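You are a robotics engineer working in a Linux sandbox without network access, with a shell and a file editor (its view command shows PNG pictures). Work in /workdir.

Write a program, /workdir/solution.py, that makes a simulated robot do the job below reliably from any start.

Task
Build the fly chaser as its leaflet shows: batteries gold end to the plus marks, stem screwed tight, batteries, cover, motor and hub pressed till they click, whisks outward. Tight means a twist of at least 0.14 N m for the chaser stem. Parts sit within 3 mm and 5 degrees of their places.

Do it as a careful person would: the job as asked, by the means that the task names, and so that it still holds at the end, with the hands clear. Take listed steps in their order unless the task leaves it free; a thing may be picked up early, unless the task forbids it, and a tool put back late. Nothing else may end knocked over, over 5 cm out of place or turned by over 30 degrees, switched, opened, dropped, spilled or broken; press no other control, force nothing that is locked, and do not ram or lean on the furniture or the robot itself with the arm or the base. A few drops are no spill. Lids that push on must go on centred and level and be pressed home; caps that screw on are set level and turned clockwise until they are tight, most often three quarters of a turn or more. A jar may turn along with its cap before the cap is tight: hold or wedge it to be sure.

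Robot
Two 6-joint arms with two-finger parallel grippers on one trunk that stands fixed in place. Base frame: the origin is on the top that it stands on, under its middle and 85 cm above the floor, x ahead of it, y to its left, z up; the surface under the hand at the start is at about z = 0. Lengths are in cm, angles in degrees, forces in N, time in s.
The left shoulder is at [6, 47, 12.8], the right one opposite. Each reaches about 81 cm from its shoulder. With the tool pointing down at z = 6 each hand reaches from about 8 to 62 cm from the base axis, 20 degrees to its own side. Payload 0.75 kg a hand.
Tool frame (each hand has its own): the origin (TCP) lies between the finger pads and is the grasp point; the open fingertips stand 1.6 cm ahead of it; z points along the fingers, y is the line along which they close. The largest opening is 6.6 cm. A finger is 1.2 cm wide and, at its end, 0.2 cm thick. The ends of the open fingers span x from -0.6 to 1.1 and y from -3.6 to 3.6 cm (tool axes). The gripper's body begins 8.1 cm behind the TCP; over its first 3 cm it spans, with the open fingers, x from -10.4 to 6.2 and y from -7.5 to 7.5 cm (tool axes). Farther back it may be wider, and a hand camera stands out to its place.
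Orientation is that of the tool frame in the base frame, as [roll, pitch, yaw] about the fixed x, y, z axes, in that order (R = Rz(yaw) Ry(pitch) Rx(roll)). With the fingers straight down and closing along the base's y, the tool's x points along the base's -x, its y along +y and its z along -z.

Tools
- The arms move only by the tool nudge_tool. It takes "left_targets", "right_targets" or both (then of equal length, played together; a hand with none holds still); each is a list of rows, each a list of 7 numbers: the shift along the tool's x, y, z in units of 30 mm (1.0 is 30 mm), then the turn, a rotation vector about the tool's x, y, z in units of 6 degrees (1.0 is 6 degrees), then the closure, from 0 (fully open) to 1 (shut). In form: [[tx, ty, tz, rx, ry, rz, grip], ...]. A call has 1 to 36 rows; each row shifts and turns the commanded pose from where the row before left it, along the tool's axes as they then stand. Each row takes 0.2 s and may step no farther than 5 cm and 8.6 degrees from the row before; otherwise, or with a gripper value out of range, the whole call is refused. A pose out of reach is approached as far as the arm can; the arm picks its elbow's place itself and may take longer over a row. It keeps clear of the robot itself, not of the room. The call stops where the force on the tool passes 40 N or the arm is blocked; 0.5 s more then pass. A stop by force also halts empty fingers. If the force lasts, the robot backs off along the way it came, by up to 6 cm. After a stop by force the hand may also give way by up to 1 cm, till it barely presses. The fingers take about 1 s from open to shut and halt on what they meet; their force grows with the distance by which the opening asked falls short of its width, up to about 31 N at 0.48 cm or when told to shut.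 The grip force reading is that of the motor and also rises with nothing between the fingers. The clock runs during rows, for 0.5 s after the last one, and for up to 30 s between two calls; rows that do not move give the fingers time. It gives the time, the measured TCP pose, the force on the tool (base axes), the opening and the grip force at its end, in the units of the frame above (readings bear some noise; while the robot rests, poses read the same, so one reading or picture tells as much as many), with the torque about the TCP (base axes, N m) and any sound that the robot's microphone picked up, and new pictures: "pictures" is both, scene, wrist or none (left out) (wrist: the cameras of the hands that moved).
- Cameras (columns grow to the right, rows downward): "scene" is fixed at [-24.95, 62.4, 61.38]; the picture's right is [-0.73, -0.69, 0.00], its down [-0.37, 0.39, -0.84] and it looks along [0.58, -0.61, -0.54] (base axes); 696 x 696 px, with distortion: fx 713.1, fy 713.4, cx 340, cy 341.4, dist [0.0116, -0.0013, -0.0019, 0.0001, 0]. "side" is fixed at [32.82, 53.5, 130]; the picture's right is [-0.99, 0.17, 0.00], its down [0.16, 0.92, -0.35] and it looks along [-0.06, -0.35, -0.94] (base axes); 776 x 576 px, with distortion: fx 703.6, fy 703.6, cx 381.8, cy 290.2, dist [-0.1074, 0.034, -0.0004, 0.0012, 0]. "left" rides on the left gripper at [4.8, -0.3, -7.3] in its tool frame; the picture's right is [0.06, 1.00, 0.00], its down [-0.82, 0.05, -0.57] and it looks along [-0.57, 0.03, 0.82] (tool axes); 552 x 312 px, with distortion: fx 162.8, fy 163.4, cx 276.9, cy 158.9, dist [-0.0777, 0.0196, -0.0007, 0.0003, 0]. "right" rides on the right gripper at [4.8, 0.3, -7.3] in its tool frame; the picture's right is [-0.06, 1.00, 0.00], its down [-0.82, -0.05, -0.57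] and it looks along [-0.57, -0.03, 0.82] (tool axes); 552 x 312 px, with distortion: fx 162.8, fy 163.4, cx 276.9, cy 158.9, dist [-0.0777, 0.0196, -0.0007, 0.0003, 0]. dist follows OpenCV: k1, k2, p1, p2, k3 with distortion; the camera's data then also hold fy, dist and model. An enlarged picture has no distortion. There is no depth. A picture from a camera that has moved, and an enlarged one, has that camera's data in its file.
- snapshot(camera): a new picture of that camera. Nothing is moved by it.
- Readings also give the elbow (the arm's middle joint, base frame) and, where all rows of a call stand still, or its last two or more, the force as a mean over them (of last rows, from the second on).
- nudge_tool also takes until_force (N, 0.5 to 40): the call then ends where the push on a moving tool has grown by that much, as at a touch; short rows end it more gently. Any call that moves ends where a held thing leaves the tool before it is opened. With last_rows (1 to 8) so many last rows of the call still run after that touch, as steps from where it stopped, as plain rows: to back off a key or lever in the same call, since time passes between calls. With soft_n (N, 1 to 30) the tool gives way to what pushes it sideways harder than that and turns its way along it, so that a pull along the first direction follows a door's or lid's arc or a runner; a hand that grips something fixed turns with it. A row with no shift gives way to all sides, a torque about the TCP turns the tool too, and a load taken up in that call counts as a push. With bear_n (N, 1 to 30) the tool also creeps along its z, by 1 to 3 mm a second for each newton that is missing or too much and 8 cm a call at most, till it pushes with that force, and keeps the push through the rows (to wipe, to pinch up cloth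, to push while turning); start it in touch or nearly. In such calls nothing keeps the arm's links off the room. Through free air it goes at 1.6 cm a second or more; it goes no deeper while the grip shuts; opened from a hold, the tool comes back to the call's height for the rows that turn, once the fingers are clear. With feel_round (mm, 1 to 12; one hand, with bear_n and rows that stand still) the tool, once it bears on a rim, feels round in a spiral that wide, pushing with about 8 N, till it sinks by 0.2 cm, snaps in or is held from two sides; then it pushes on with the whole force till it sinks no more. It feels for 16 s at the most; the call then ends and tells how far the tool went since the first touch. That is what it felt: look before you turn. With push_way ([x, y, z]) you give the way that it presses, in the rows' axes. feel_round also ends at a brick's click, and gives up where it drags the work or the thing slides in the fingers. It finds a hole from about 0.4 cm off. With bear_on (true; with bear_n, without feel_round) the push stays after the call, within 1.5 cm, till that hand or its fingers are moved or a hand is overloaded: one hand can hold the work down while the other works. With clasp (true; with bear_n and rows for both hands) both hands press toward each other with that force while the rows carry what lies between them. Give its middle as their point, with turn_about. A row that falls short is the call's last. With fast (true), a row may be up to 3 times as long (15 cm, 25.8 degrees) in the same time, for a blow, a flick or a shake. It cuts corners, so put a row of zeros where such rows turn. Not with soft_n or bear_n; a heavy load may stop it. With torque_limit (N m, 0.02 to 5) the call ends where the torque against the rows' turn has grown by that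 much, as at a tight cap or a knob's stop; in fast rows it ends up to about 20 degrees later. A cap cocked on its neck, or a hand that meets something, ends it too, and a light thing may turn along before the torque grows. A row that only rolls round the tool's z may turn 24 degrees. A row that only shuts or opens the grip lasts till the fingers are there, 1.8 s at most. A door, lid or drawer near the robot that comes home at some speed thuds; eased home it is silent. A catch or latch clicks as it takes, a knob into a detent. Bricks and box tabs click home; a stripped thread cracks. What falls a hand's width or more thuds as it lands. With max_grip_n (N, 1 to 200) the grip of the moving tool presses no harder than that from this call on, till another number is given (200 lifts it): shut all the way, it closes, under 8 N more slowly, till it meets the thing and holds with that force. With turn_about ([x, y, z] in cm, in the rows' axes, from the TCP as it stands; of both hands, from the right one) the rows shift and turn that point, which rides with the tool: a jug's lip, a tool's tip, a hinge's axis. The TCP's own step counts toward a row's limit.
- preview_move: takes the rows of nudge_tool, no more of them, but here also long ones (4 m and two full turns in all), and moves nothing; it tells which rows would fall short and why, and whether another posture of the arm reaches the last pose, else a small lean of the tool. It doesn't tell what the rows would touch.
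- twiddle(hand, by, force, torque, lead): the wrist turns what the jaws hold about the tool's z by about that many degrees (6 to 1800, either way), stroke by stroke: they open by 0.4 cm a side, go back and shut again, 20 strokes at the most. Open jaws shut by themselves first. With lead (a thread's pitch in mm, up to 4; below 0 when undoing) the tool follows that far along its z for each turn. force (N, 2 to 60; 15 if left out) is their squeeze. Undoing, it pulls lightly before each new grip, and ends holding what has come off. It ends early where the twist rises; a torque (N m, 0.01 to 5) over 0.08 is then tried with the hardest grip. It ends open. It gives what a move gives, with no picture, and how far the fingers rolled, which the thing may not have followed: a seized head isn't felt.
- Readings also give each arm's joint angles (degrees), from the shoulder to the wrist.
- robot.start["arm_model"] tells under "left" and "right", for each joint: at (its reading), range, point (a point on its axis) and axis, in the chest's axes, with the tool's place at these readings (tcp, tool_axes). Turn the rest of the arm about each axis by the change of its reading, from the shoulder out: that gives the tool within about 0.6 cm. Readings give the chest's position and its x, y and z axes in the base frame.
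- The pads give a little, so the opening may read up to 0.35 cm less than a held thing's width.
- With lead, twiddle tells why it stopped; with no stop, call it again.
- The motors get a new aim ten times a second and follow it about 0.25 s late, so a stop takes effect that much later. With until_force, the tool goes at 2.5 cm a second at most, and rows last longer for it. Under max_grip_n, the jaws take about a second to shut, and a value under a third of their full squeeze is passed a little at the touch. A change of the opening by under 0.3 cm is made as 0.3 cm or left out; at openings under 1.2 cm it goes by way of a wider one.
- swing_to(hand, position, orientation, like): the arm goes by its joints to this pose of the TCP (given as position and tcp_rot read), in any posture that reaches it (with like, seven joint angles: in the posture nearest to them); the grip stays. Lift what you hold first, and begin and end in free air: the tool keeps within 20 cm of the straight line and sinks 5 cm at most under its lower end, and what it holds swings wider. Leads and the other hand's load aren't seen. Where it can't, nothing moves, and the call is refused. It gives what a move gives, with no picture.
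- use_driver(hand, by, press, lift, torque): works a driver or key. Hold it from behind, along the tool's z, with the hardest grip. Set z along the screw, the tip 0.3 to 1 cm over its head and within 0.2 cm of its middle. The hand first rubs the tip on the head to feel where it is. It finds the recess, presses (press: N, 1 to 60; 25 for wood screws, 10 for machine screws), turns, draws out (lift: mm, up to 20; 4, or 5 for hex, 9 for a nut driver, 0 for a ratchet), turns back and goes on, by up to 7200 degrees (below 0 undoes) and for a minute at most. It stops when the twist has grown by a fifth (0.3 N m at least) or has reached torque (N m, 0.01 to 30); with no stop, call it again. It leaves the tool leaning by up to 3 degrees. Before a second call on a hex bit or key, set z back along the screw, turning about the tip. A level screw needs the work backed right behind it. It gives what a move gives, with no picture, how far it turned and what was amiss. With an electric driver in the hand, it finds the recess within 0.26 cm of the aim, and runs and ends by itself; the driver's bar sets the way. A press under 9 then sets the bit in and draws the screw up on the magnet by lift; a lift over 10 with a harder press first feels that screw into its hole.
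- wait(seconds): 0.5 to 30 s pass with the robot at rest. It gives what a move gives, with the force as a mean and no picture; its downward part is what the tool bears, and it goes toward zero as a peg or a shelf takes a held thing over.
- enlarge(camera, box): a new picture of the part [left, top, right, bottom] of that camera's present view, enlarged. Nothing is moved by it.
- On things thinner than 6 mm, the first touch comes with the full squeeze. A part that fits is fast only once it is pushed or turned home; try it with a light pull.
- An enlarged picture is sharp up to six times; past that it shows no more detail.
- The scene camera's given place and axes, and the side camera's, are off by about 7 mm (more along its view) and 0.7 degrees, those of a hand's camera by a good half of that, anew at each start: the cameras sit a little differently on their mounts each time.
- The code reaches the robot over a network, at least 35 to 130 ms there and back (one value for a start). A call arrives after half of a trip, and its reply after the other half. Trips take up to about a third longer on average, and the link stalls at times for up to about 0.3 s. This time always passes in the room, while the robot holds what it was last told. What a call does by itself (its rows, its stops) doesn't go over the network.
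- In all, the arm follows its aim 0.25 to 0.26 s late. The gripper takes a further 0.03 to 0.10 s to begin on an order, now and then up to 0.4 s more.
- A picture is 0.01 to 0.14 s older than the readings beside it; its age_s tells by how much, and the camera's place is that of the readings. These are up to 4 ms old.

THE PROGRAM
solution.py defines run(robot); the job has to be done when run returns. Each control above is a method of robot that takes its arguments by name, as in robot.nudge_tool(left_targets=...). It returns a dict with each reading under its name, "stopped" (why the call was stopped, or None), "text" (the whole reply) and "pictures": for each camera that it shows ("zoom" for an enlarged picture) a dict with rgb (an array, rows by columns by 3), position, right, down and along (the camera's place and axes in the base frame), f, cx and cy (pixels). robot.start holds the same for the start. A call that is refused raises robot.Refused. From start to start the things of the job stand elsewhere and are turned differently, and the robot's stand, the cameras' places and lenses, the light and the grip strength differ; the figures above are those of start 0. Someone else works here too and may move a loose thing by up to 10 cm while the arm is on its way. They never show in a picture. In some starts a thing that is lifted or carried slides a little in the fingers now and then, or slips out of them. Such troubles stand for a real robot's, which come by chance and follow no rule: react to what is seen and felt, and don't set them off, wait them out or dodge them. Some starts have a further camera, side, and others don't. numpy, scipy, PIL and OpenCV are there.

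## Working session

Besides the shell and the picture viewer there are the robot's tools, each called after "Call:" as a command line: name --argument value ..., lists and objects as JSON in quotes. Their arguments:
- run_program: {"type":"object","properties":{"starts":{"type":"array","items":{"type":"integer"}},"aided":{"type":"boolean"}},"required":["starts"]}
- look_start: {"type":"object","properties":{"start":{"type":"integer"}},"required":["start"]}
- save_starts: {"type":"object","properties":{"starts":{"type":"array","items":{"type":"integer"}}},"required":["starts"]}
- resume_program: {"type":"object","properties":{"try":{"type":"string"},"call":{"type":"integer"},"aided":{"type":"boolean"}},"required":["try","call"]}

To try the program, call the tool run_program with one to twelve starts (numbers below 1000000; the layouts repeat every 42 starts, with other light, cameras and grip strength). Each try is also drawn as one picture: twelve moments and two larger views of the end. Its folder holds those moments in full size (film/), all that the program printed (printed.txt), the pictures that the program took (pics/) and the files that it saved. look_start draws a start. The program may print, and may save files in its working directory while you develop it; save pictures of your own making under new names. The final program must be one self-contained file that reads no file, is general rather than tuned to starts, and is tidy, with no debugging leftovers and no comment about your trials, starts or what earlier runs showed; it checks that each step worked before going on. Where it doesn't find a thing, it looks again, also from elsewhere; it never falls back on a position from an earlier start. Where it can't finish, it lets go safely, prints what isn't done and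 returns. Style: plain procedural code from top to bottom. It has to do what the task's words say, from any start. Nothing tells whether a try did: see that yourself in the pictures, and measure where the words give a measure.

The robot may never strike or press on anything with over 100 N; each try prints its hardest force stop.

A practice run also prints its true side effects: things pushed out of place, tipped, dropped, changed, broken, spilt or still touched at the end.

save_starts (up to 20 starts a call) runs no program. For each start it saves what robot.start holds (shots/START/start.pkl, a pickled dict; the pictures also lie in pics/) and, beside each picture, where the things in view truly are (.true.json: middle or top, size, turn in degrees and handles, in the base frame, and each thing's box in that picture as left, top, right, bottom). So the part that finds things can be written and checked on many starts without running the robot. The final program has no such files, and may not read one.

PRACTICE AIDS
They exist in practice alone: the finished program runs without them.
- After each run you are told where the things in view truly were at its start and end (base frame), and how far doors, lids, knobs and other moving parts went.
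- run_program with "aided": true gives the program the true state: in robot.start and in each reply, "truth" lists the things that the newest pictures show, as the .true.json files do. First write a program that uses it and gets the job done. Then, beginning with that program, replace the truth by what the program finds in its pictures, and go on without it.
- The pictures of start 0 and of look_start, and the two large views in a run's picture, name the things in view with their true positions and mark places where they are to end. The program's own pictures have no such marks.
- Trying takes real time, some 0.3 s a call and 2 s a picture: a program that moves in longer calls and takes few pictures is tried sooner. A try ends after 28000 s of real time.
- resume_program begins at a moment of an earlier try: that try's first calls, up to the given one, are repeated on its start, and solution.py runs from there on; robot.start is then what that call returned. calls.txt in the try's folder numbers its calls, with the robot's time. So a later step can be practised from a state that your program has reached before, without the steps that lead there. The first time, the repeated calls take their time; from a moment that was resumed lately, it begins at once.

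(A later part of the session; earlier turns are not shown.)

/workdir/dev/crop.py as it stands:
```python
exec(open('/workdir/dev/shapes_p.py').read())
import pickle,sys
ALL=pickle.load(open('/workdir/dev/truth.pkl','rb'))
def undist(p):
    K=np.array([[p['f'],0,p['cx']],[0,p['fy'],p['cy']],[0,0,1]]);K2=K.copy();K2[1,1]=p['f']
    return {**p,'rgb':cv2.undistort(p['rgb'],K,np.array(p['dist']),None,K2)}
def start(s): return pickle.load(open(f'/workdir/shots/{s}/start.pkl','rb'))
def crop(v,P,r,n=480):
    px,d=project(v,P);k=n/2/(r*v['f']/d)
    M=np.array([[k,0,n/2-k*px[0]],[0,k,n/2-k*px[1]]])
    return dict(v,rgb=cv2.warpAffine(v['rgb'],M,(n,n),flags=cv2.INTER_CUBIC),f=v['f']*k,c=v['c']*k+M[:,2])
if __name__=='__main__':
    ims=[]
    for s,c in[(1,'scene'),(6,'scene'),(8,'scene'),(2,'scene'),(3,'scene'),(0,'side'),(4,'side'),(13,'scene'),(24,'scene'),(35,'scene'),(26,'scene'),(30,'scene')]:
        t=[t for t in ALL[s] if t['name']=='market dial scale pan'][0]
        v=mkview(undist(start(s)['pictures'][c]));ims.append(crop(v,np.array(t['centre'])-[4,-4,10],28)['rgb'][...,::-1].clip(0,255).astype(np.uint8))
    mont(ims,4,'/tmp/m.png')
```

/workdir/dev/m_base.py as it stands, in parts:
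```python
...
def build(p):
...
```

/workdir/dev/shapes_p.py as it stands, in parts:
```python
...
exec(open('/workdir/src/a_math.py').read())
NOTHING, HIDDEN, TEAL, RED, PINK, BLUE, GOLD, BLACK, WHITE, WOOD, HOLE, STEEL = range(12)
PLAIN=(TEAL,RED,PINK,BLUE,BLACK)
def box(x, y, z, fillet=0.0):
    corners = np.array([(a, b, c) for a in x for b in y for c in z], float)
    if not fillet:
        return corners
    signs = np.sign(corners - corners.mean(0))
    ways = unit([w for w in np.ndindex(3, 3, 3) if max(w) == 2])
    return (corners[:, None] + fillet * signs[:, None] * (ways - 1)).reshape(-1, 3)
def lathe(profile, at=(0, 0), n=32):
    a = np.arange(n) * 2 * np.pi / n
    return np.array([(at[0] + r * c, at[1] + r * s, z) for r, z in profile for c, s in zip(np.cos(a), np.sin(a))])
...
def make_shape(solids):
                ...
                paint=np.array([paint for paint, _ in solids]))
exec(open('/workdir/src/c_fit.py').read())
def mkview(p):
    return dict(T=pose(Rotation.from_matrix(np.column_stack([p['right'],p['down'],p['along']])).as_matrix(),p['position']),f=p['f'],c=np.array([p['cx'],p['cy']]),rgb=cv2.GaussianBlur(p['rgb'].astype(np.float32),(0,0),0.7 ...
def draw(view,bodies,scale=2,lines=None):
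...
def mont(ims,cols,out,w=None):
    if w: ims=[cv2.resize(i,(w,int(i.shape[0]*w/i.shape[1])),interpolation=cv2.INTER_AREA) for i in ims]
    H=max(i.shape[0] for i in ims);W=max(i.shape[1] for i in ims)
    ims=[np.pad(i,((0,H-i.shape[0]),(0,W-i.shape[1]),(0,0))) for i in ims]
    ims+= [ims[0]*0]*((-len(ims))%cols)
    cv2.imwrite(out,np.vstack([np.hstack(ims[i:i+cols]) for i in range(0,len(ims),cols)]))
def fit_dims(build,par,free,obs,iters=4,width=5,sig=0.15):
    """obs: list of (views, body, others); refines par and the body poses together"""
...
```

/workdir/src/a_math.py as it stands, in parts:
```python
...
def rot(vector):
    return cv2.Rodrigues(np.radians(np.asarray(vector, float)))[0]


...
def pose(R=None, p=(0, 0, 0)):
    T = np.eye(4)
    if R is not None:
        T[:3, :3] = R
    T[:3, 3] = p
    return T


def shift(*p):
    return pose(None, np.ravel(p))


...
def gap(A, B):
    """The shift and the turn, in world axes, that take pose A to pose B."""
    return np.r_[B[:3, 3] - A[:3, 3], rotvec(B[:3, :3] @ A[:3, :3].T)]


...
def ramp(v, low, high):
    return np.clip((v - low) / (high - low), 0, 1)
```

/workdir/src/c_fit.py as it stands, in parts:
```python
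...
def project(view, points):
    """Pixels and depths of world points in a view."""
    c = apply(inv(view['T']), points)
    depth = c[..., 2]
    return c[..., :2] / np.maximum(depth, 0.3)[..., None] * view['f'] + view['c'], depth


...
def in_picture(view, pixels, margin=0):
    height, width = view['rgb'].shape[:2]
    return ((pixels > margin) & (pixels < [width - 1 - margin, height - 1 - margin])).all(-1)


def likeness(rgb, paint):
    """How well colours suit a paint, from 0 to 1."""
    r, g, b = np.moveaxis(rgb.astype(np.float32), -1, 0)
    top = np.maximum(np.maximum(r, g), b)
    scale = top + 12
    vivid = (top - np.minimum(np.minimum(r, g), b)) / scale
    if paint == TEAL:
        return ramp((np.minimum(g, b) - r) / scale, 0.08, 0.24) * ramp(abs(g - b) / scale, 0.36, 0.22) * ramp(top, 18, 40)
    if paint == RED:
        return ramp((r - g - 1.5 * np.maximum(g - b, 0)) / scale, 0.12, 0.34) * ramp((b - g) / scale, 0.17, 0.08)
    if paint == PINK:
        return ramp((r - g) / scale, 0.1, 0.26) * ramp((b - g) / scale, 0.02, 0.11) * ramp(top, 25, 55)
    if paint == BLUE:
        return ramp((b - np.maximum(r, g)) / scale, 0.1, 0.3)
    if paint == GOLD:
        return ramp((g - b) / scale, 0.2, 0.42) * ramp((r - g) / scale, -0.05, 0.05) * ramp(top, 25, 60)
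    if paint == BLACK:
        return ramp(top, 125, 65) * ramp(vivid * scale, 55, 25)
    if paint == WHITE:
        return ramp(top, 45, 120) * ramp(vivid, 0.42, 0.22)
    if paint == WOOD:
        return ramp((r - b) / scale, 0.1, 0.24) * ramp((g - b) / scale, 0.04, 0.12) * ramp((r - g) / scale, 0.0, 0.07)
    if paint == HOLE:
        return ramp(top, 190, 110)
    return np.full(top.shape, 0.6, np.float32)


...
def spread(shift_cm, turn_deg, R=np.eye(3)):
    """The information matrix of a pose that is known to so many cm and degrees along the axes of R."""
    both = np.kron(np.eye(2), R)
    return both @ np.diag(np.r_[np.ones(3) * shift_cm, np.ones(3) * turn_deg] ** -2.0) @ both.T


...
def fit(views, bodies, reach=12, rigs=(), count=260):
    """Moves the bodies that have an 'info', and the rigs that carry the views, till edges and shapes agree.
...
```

View /tmp/m.png

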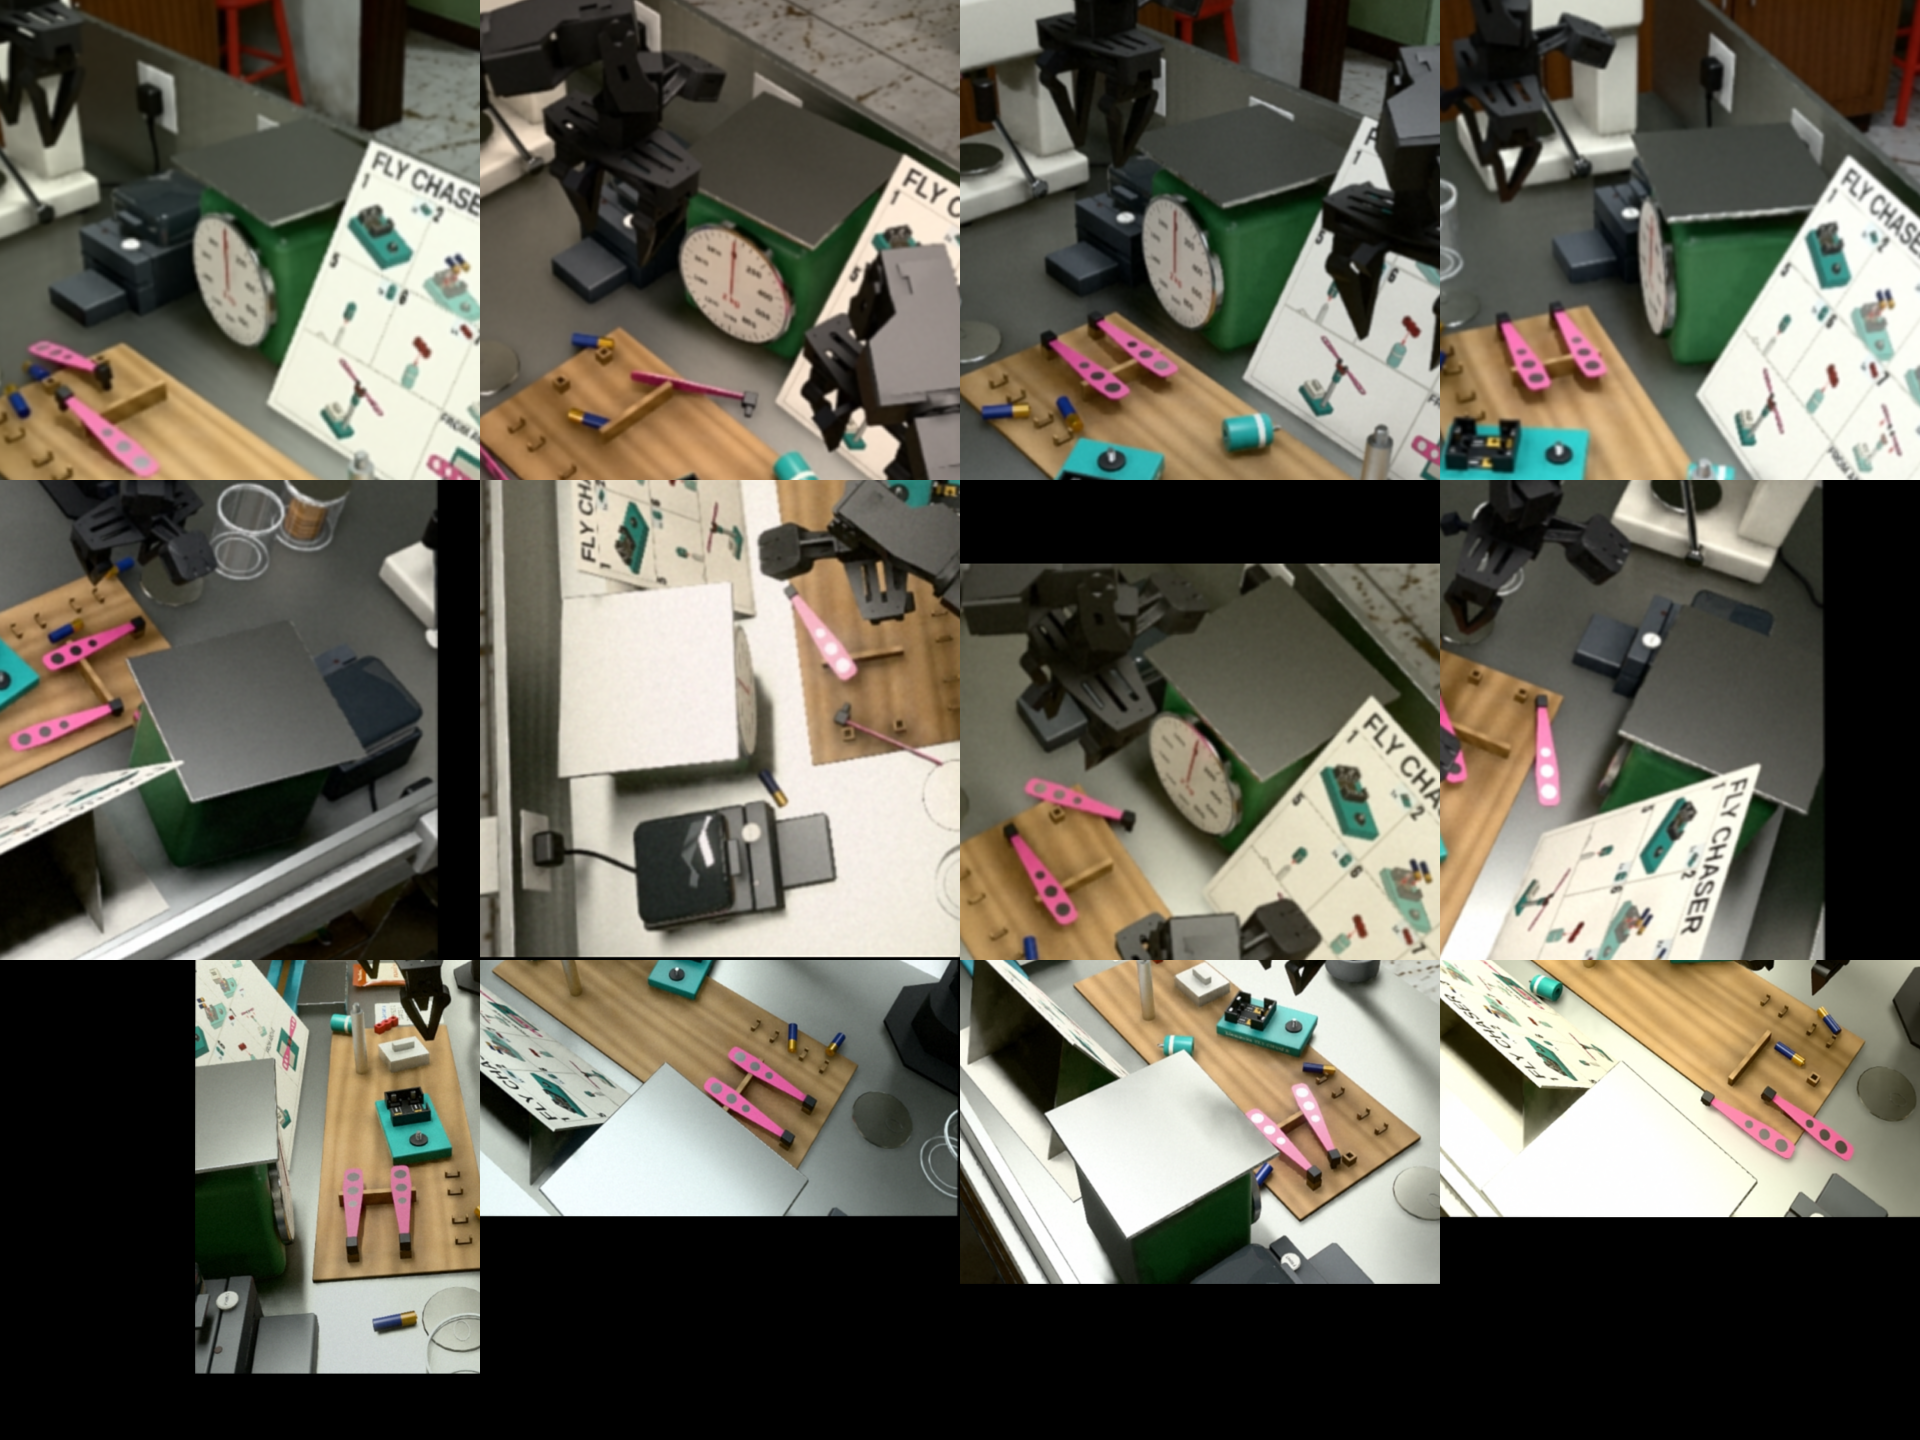

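```bash
cd /workdir && python3 - <<'EOF'
s=open('dev/shapes_p.py').read().replace("NOTHING, HIDDEN, TEAL, RED, PINK, BLUE, GOLD, BLACK, WHITE, WOOD, HOLE, STEEL = range(12)","NOTHING, HIDDEN, TEAL, RED, PINK, BLUE, GOLD, BLACK, WHITE, WOOD, HOLE, STEEL, GREEN = range(13)").replace("PLAIN=(TEAL,RED,PINK,BLUE,BLACK)","PLAIN=(TEAL,RED,PINK,BLUE,BLACK,GREEN)")
open('dev/shapes_p.py','w').write(s)
s=open('src/c_fit.py').read().replace("    if paint == HOLE:","    if paint == GREEN:\n        return ramp((g - np.maximum(r, b)) / scale, 0.1, 0.25)\n    if paint == HOLE:")
open('src/c_fit.py','w').write(s)
EOF
cat > dev/m_room.py <<'EOF'
exec(open('/workdir/dev/crop.py').read().split("if __name__")[0])
def along_x(pts): return pts[:,[2,0,1]]
def scale(p):
    g=type('P',(),p)
    return [(GREEN,box((g.x0,g.x1),(-g.w,g.w),(0,g.h),1.0)),(WHITE,along_x(lathe([(g.r,g.xd),(g.r,g.x0+.1)],(0,g.zd)))),(STEEL,box((g.p0,g.p1),(-g.pw,g.pw),(g.pz-.4,g.pz)))]
def leaf(p):
    g=type('P',(),p)
    return [(WHITE,np.array([(x+d,y,z) for x,z in((g.x0,g.z0),(g.x1,g.z1)) for y in(-g.w,g.w) for d in(0,.15)]))]
def board(p):
    g=type('P',(),p)
    s=[(WOOD,box((-g.a,g.a),(-g.b,g.b),(0,.8))),(WOOD,box((g.r0,g.r1),(g.ry-g.rw,g.ry+g.rw),(.8,g.rh)))]
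    s+=[(WOOD,box((x-g.sw,x+g.sw),(g.sy-g.sw,g.sy+g.sw),(.8,g.sh))) for x in(g.s0,g.s1)]
    s+=[(WOOD,box((g.cx+k*g.cw-.1,g.cx+k*g.cw+.1),(y-.25,y+.25),(.8,g.ch))) for y in(g.c0,g.c1,g.c2,g.c3) for k in(-1,1)]
    s+=[(WOOD,box((g.cx-g.cw,g.cx+g.cw),(y-.25,y+.25),(.8,1.1))) for y in(g.c0,g.c1,g.c2,g.c3)]
    return s
def printer(p):
    g=type('P',(),p)
    return [(BLACK,box((g.x0,g.x1),(-g.w,g.w),(0,g.h),.3)),(BLACK,box((g.t0,g.x0),(-g.tw,g.tw),(0,g.th),.3)),(BLACK,box((g.c0,g.x1),(-g.w,g.w),(g.h,g.ch),.6)),(WHITE,lathe([(1,g.h),(1,7.9)],(-7.3,-2.5),12))]
def pole(p):
    g=type('P',(),p)
    return [(STEEL,lathe([(g.r,0),(g.r,g.h)],(g.x,0))),(STEEL,np.r_[lathe([(g.pr,g.h+4)],(g.x0,0),12),lathe([(g.pr,70)],(g.x1,0),12)])]
def run(name,build,par,key,fixed,cams=('scene','side'),r=25,off=(0,0,0),zc=8):
    sh=make_shape(build(par));obs=[]
    for s in range(42):
        t=[t for t in ALL[s] if t['name']==key] if key else[dict(centre=[0,0,0],yaw=-90)]
        if not t: continue
        t=t[0];st=start(s)
        for c in cams:
            if c not in st['pictures']: continue
            v=mkview(undist(st['pictures'][c]));T=pose(rot((t.get('yaw',-90)+90)*Z),[*t['centre'][:2],0])@shift(off)
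            if not in_picture(v,project(v,T[:3,3]+zc*Z)[0],30):continue
            b=dict(shape=sh,T=T.copy(),info=spread(1.,.7),prior=T.copy())
            fit([v],[b],16);obs.append(([v],b,[]))
    m=np.array([o[1]['match'] for o in obs]);print(name,m)
    for k in range(3):
        good=[o for o in obs if o[1]['match']>=np.median([o[1]['match'] for o in obs])]
        par=fit_dims(build,par,[k for k in par if k not in fixed],good,5,4,1.0)
        for o in obs: o[1]['shape']=good[0][1]['shape'];fit(o[0],[o[1]],8)
    print(np.mean([gap(o[1]['prior'],o[1]['T']) for o in good],0),np.mean([o[1]['match'] for o in good]))
    good.sort(key=lambda o:-o[1]['match'])
    return [draw(crop(o[0][0],o[1]['T'][:3,3]+zc*Z,r,300),[o[1]]) for o in good[:8:2]]
ims=[]
ims+=run('scale',scale,dict(x0=-7.2,x1=8.3,w=8.5,h=17,r=7.3,xd=-8.35,zd=8.8,p0=-9,p1=10,pw=9.5,pz=20.5),'market dial scale',('x1','h'),r=18,zc=10)
ims+=run('leaf',leaf,dict(x0=-9.6,z0=.3,x1=4,z1=26.5,w=21),'fly chaser leaflet',('w',),zc=13)
ims+=run('board',board,dict(a=11.5,b=31,r0=-2.5,r1=8.5,ry=18,rw=.3,rh=3.1,s0=0,s1=6.5,sy=28,sw=.7,sh=2.2,cx=-7,cw=.85,ch=1.9,c0=17,c1=20.4,c2=25,c3=28.4),'small parts board',('b',),r=33,zc=0)
ims+=run('printer',printer,dict(x0=-9.5,x1=6,w=6,h=7.5,t0=-15.5,tw=4.2,th=3,c0=-4,ch=10.2),'label printer print button',(),r=16,off=(7.3,2.5,0),zc=3)
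mont(ims,4,'/tmp/m.png',480)
EOF
time python3 dev/m_room.py
```

```text
scale [0.25 0.48 0.62 0.36 0.47 0.54 0.45 0.2  0.31 0.42 0.34 0.33 0.52 0.4  0.38 0.55 0.19 0.32 0.51 0.47 0.5  0.62 0.4  0.31 0.44 0.46 0.4  0.48 0.38 0.81 0.31 0.43 0.44 0.4  0.38 0.23 0.5  0.47 0.4
 0.46 0.58 0.59 0.65 0.48 0.32 0.22 0.6  0.45 0.55 0.4  0.58 0.53 0.35 0.41]
x0=-7.048(0.042), w=8.240(0.026), r=7.519(0.021), xd=-8.489(0.041), zd=8.849(0.058), p0=-9.153(0.043), p1=9.634(0.039), pw=9.838(0.018), pz=20.692(0.052)
x0=-7.159(0.043), w=8.213(0.027), r=7.582(0.021), xd=-8.531(0.042), zd=8.812(0.063), p0=-9.121(0.045), p1=9.654(0.041), pw=9.895(0.018), pz=20.702(0.055)
x0=-7.220(0.043), w=8.210(0.027), r=7.588(0.022), xd=-8.598(0.042), zd=8.851(0.067), p0=-9.168(0.045), p1=9.649(0.041), pw=9.926(0.018), pz=20.743(0.058)
[ 0.56  0.15 -0.51  0.11 -0.59  0.11] 0.5811733428635739
leaf [0.56 0.65 0.86 0.49 0.47 0.86 0.82 0.79 0.65 0.83 0.65 0.68 0.91 0.89 0.79 0.76 0.8  0.8  0.41 0.82 0.69 0.68 0.52 0.87 0.73 0.78 0.66 0.84 0.59 0.65 0.71 0.65 0.54 0.69 0.58 0.82 0.92 0.86 0.73
 0.64 0.57 0.5  0.87 0.82 0.78 0.44 0.77 0.59 0.83 0.62 0.83 0.64 0.89 0.8  0.66 0.58 0.68 0.51 0.78 0.57 0.83 0.76 0.85 0.58 0.79 0.56 0.71]
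x0=-9.732(0.171), z0=0.315(0.178), x1=3.925(0.178), z1=26.452(0.172)
x0=-9.820(0.171), z0=0.309(0.178), x1=3.862(0.178), z1=26.435(0.172)
x0=-9.907(0.171), z0=0.294(0.179), x1=3.782(0.178), z1=26.411(0.172)
[0.37 0.01 0.52 0.05 1.44 0.13] 0.8205143696680589
board [0.47 0.69 0.5  0.48 0.56 0.61 0.59 0.47 0.61 0.71 0.6  0.71 0.49 0.58 0.53 0.75 0.61 0.67 0.59 0.72 0.72 0.69 0.55 0.68 0.77 0.62 0.65 0.67 0.57 0.75 0.71 0.62 0.6  0.48 0.57 0.67 0.61 0.71 0.67
 0.68 0.5  0.58 0.59 0.64 0.69 0.63 0.46 0.68 0.61 0.63 0.63 0.76 0.65 0.66 0.78 0.67 0.63 0.71 0.51 0.65 0.58 0.66 0.69 0.73 0.58 0.57 0.7  0.72 0.59 0.7  0.63 0.55]
a=11.440(0.007), r0=-2.358(0.059), r1=8.662(0.042), ry=18.237(0.015), rw=0.002(0.010), rh=3.058(0.027), s0=0.050(0.023), s1=6.522(0.020), sy=28.041(0.017), sw=0.654(0.010), sh=2.026(0.035), cx=-7.056(0.019), cw=0.765(0.018), ch=2.005(0.049), c0=17.519(0.026), c1=20.432(0.046), c2=24.778(0.048), c3=27.617(0.033)
a=11.429(0.007), r0=-2.419(0.057), r1=8.663(0.041), ry=18.253(0.014), rw=-0.008(0.010), rh=3.055(0.026), s0=0.062(0.023), s1=6.523(0.020), sy=28.060(0.017), sw=0.646(0.010), sh=2.019(0.033), cx=-7.240(0.018), cw=0.715(0.017), ch=1.783(0.042), c0=17.709(0.025), c1=20.594(0.047), c2=24.247(0.039), c3=27.076(0.026)
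a=11.428(0.007), r0=-2.449(0.059), r1=8.665(0.041), ry=18.250(0.014), rw=0.006(0.010), rh=3.062(0.026), s0=0.064(0.023), s1=6.524(0.020), sy=28.061(0.017), sw=0.647(0.010), sh=2.018(0.034), cx=-7.420(0.017), cw=0.862(0.016), ch=1.670(0.039), c0=17.758(0.025), c1=20.851(0.056), c2=23.778(0.029), c3=26.763(0.025)
[ 0.01  0.14 -0.29  0.06 -0.46  0.07] 0.7472734488074757
printer [0.6  0.26 0.28 0.14 0.36 0.34 0.31 0.36 0.41 0.34 0.27 0.5  0.43 0.44 0.55 0.33 0.48 0.27 0.38 0.35 0.15 0.44 0.39 0.67 0.32 0.72 0.4  0.44 0.7  0.27 0.5  0.47 0.43 0.45 0.33 0.31 0.44 0.41 0.39
 0.34 0.7 ]
x0=-9.374(0.046), x1=5.753(0.057), w=5.943(0.021), h=7.607(0.059), t0=-15.748(0.046), tw=3.958(0.029), th=3.031(0.106), c0=-3.708(0.076), ch=10.542(0.069)
x0=-9.380(0.045), x1=5.659(0.056), w=5.902(0.021), h=7.647(0.059), t0=-15.740(0.046), tw=3.939(0.029), th=3.030(0.105), c0=-3.735(0.076), ch=10.663(0.069)
x0=-9.376(0.046), x1=5.620(0.057), w=5.875(0.021), h=7.658(0.060), t0=-15.731(0.046), tw=3.930(0.029), th=3.055(0.106), c0=-3.747(0.080), ch=10.691(0.069)
[ 0.09 -0.27  0.08 -0.09 -0.1  -0.12] 0.5263207725508098
real	0m20.712s
user	0m24.352s
sys	0m1.052s
```

View /tmp/m.png

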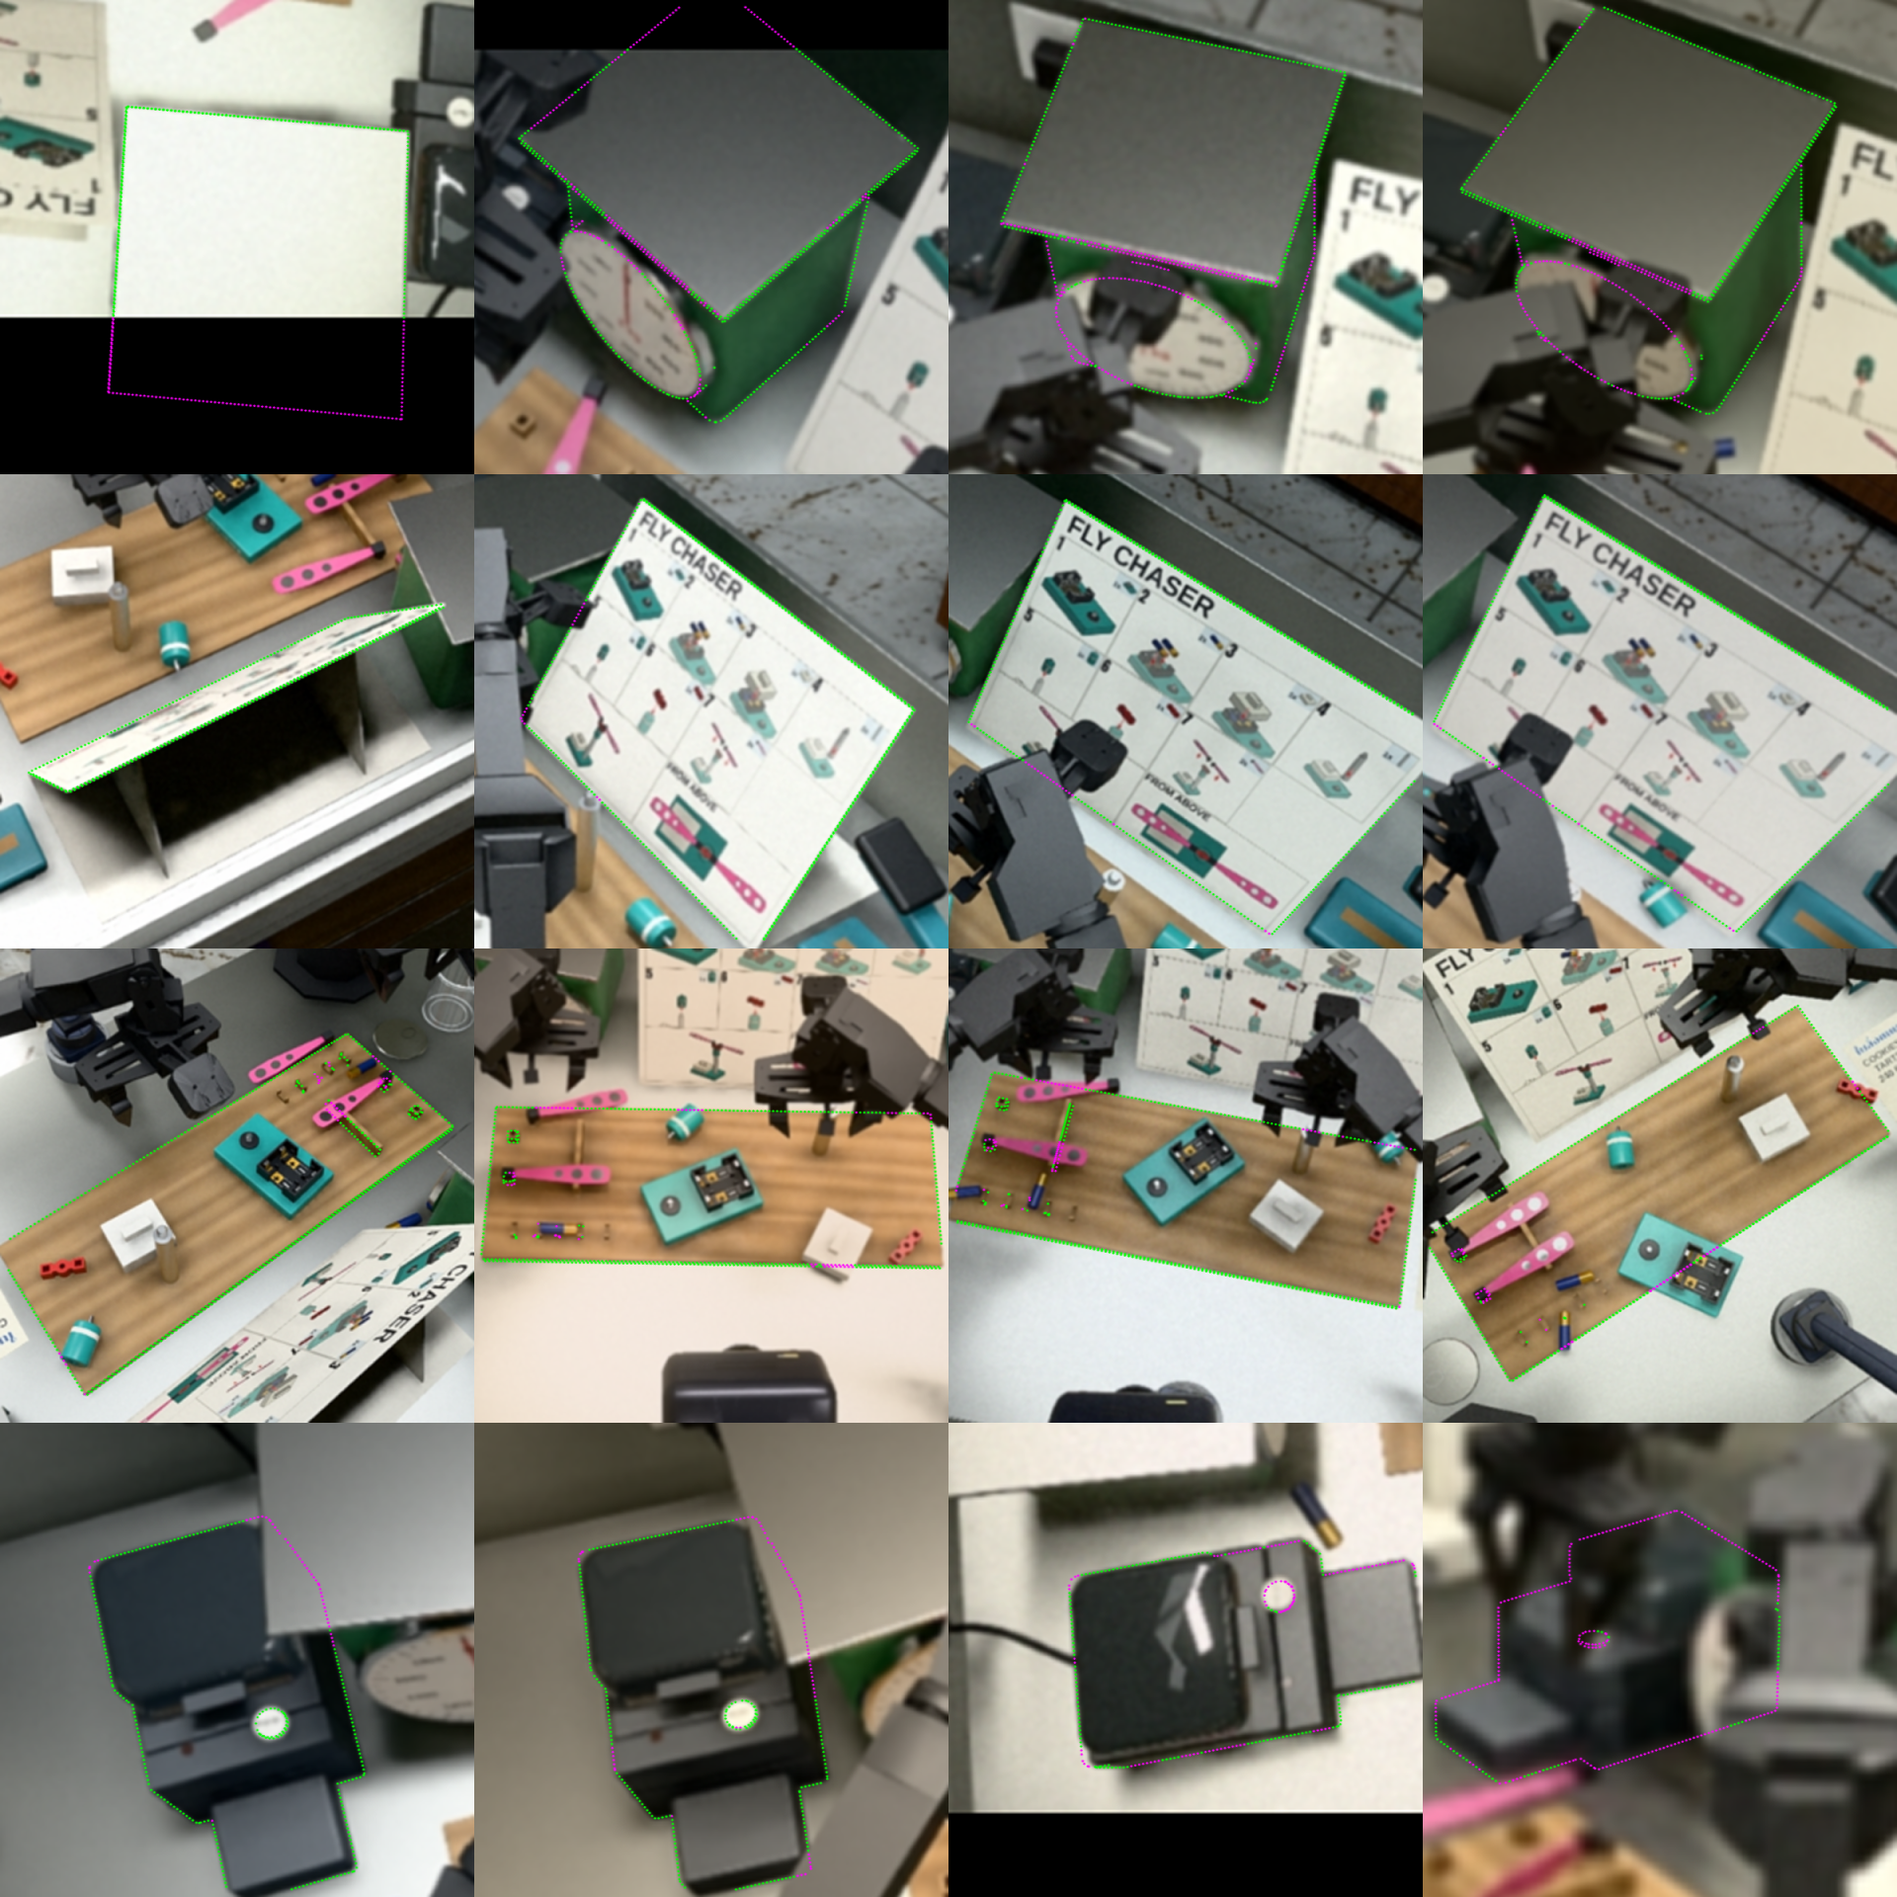

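```bash
cd /workdir && cat > dev/g1.py <<'EOF'
exec(open('/workdir/dev/crop.py').read().split("if __name__")[0])
D=pickle.load(open('/workdir/runs/009_start2/log.pkl','rb'));L=D['log']
print([(i,e['tag'],e['hand'],round(e['r']['left_opening'],1),round(e['r']['right_opening'],1),e['pic']['rgb'].shape[:2],'dist' in e['pic']) for i,e in enumerate(L)])
ims=[cv2.resize(e['pic']['rgb'][...,::-1],(480,int(480*e['pic']['rgb'].shape[0]/e['pic']['rgb'].shape[1]))) for e in L if e['tag'] not in('finger','cover','stem')]
mont(ims,4,'/tmp/m.png')
mont([e['pic']['rgb'][...,::-1] for e in L if e['tag']=='finger'][:12],3,'/tmp/m2.png')
EOF
python3 dev/g1.py
```

```text
[(0, 'finger', 'left', 6.6, 6.6, (315, 552), False), (1, 'fingerw', 'left', 6.6, 6.6, (315, 552), False), (2, 'finger', 'left', 5.0, 6.6, (315, 552), False), (3, 'fingerw', 'left', 5.0, 6.6, (315, 552), False), (4, 'finger', 'left', 3.4, 6.6, (315, 552), False), (5, 'fingerw', 'left', 3.4, 6.6, (315, 552), False), (6, 'finger', 'left', 2.2, 6.6, (315, 552), False), (7, 'fingerw', 'left', 2.2, 6.6, (315, 552), False), (8, 'finger', 'left', 1.4, 6.6, (315, 552), False), (9, 'fingerw', 'left', 1.4, 6.6, (315, 552), False), (10, 'finger', 'left', 0.6, 6.6, (315, 552), False), (11, 'fingerw', 'left', 0.6, 6.6, (315, 552), False), (12, 'finger', 'left', 0.0, 6.6, (315, 552), False), (13, 'fingerw', 'left', 0.0, 6.6, (315, 552), False), (14, 'finger', 'right', 6.6, 6.6, (315, 552), False), (15, 'fingerw', 'right', 6.6, 6.6, (315, 552), False), (16, 'finger', 'right', 6.6, 5.0, (315, 552), False), (17, 'fingerw', 'right', 6.6, 5.0, (315, 552), False), (18, 'finger', 'right', 6.6, 3.4, (315, 552), False), (19, 'fingerw', 'right', 6.6, 3.4, (315, 552), False), (20, 'finger', 'right', 6.6, 2.2, (315, 552), False), (21, 'fingerw', 'right',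 6.6, 2.2, (315, 552), False), (22, 'finger', 'right', 6.6, 1.4, (315, 552), False), (23, 'fingerw', 'right', 6.6, 1.4, (315, 552), False), (24, 'finger', 'right', 6.6, 0.6, (315, 552), False), (25, 'fingerw', 'right', 6.6, 0.6, (315, 552), False), (26, 'finger', 'right', 6.6, 0.0, (315, 552), False), (27, 'fingerw', 'right', 6.6, 0.0, (315, 552), False), (28, 'gripper', 'scene', 6.6, 6.6, (696, 696), False), (29, 'tips', 'scene', 6.6, 6.6, (696, 696), False), (30, 'gripper', 'scene', 6.6, 6.6, (696, 696), False), (31, 'tips', 'scene', 6.6, 6.6, (696, 696), False), (32, 'gripper', 'scene', 6.6, 6.6, (696, 696), False), (33, 'tips', 'scene', 6.6, 6.6, (696, 696), False), (34, 'gripper', 'scene', 6.6, 6.6, (696, 696), False), (35, 'tips', 'scene', 6.6, 6.6, (696, 696), False), (36, 'gripper', 'scene', 6.6, 6.6, (696, 696), False), (37, 'tips', 'scene', 6.6, 6.6, (696, 696), False), (38, 'cover', 'left', 6.6, 6.6, (315, 552), False), (39, 'cover', 'left', 6.6, 6.6, (315, 552), False), (40, 'cover', 'left', 6.6, 6.6, (315, 552), False), (41, 'cover', 'left', 6.6, 6.6, (315, 552), False), (42, 'cover', 'left', 6.6, 6.6, (315, 552), False), (43, 'cover', 'left', 6.6, 6.6, (315, 552), False), (44, 'stem', 'left', 6.6, 6.6, (315, 552), False), (45, 'stem', 'left', 6.6, 6.6, (315, 552), False), (46, 'stem', 'left', 6.6, 6.6, (315, 552), False), (47, 'stem', 'left', 6.6, 6.6, (315, 552), False), (48, 'stem', 'scene', 6.6, 6.6, (696, 696), False), (49, 'stem', 'left', 6.6, 6.6, (315, 552), False), (50, 'stem', 'left', 6.6, 6.6, (315, 552), False)]
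```

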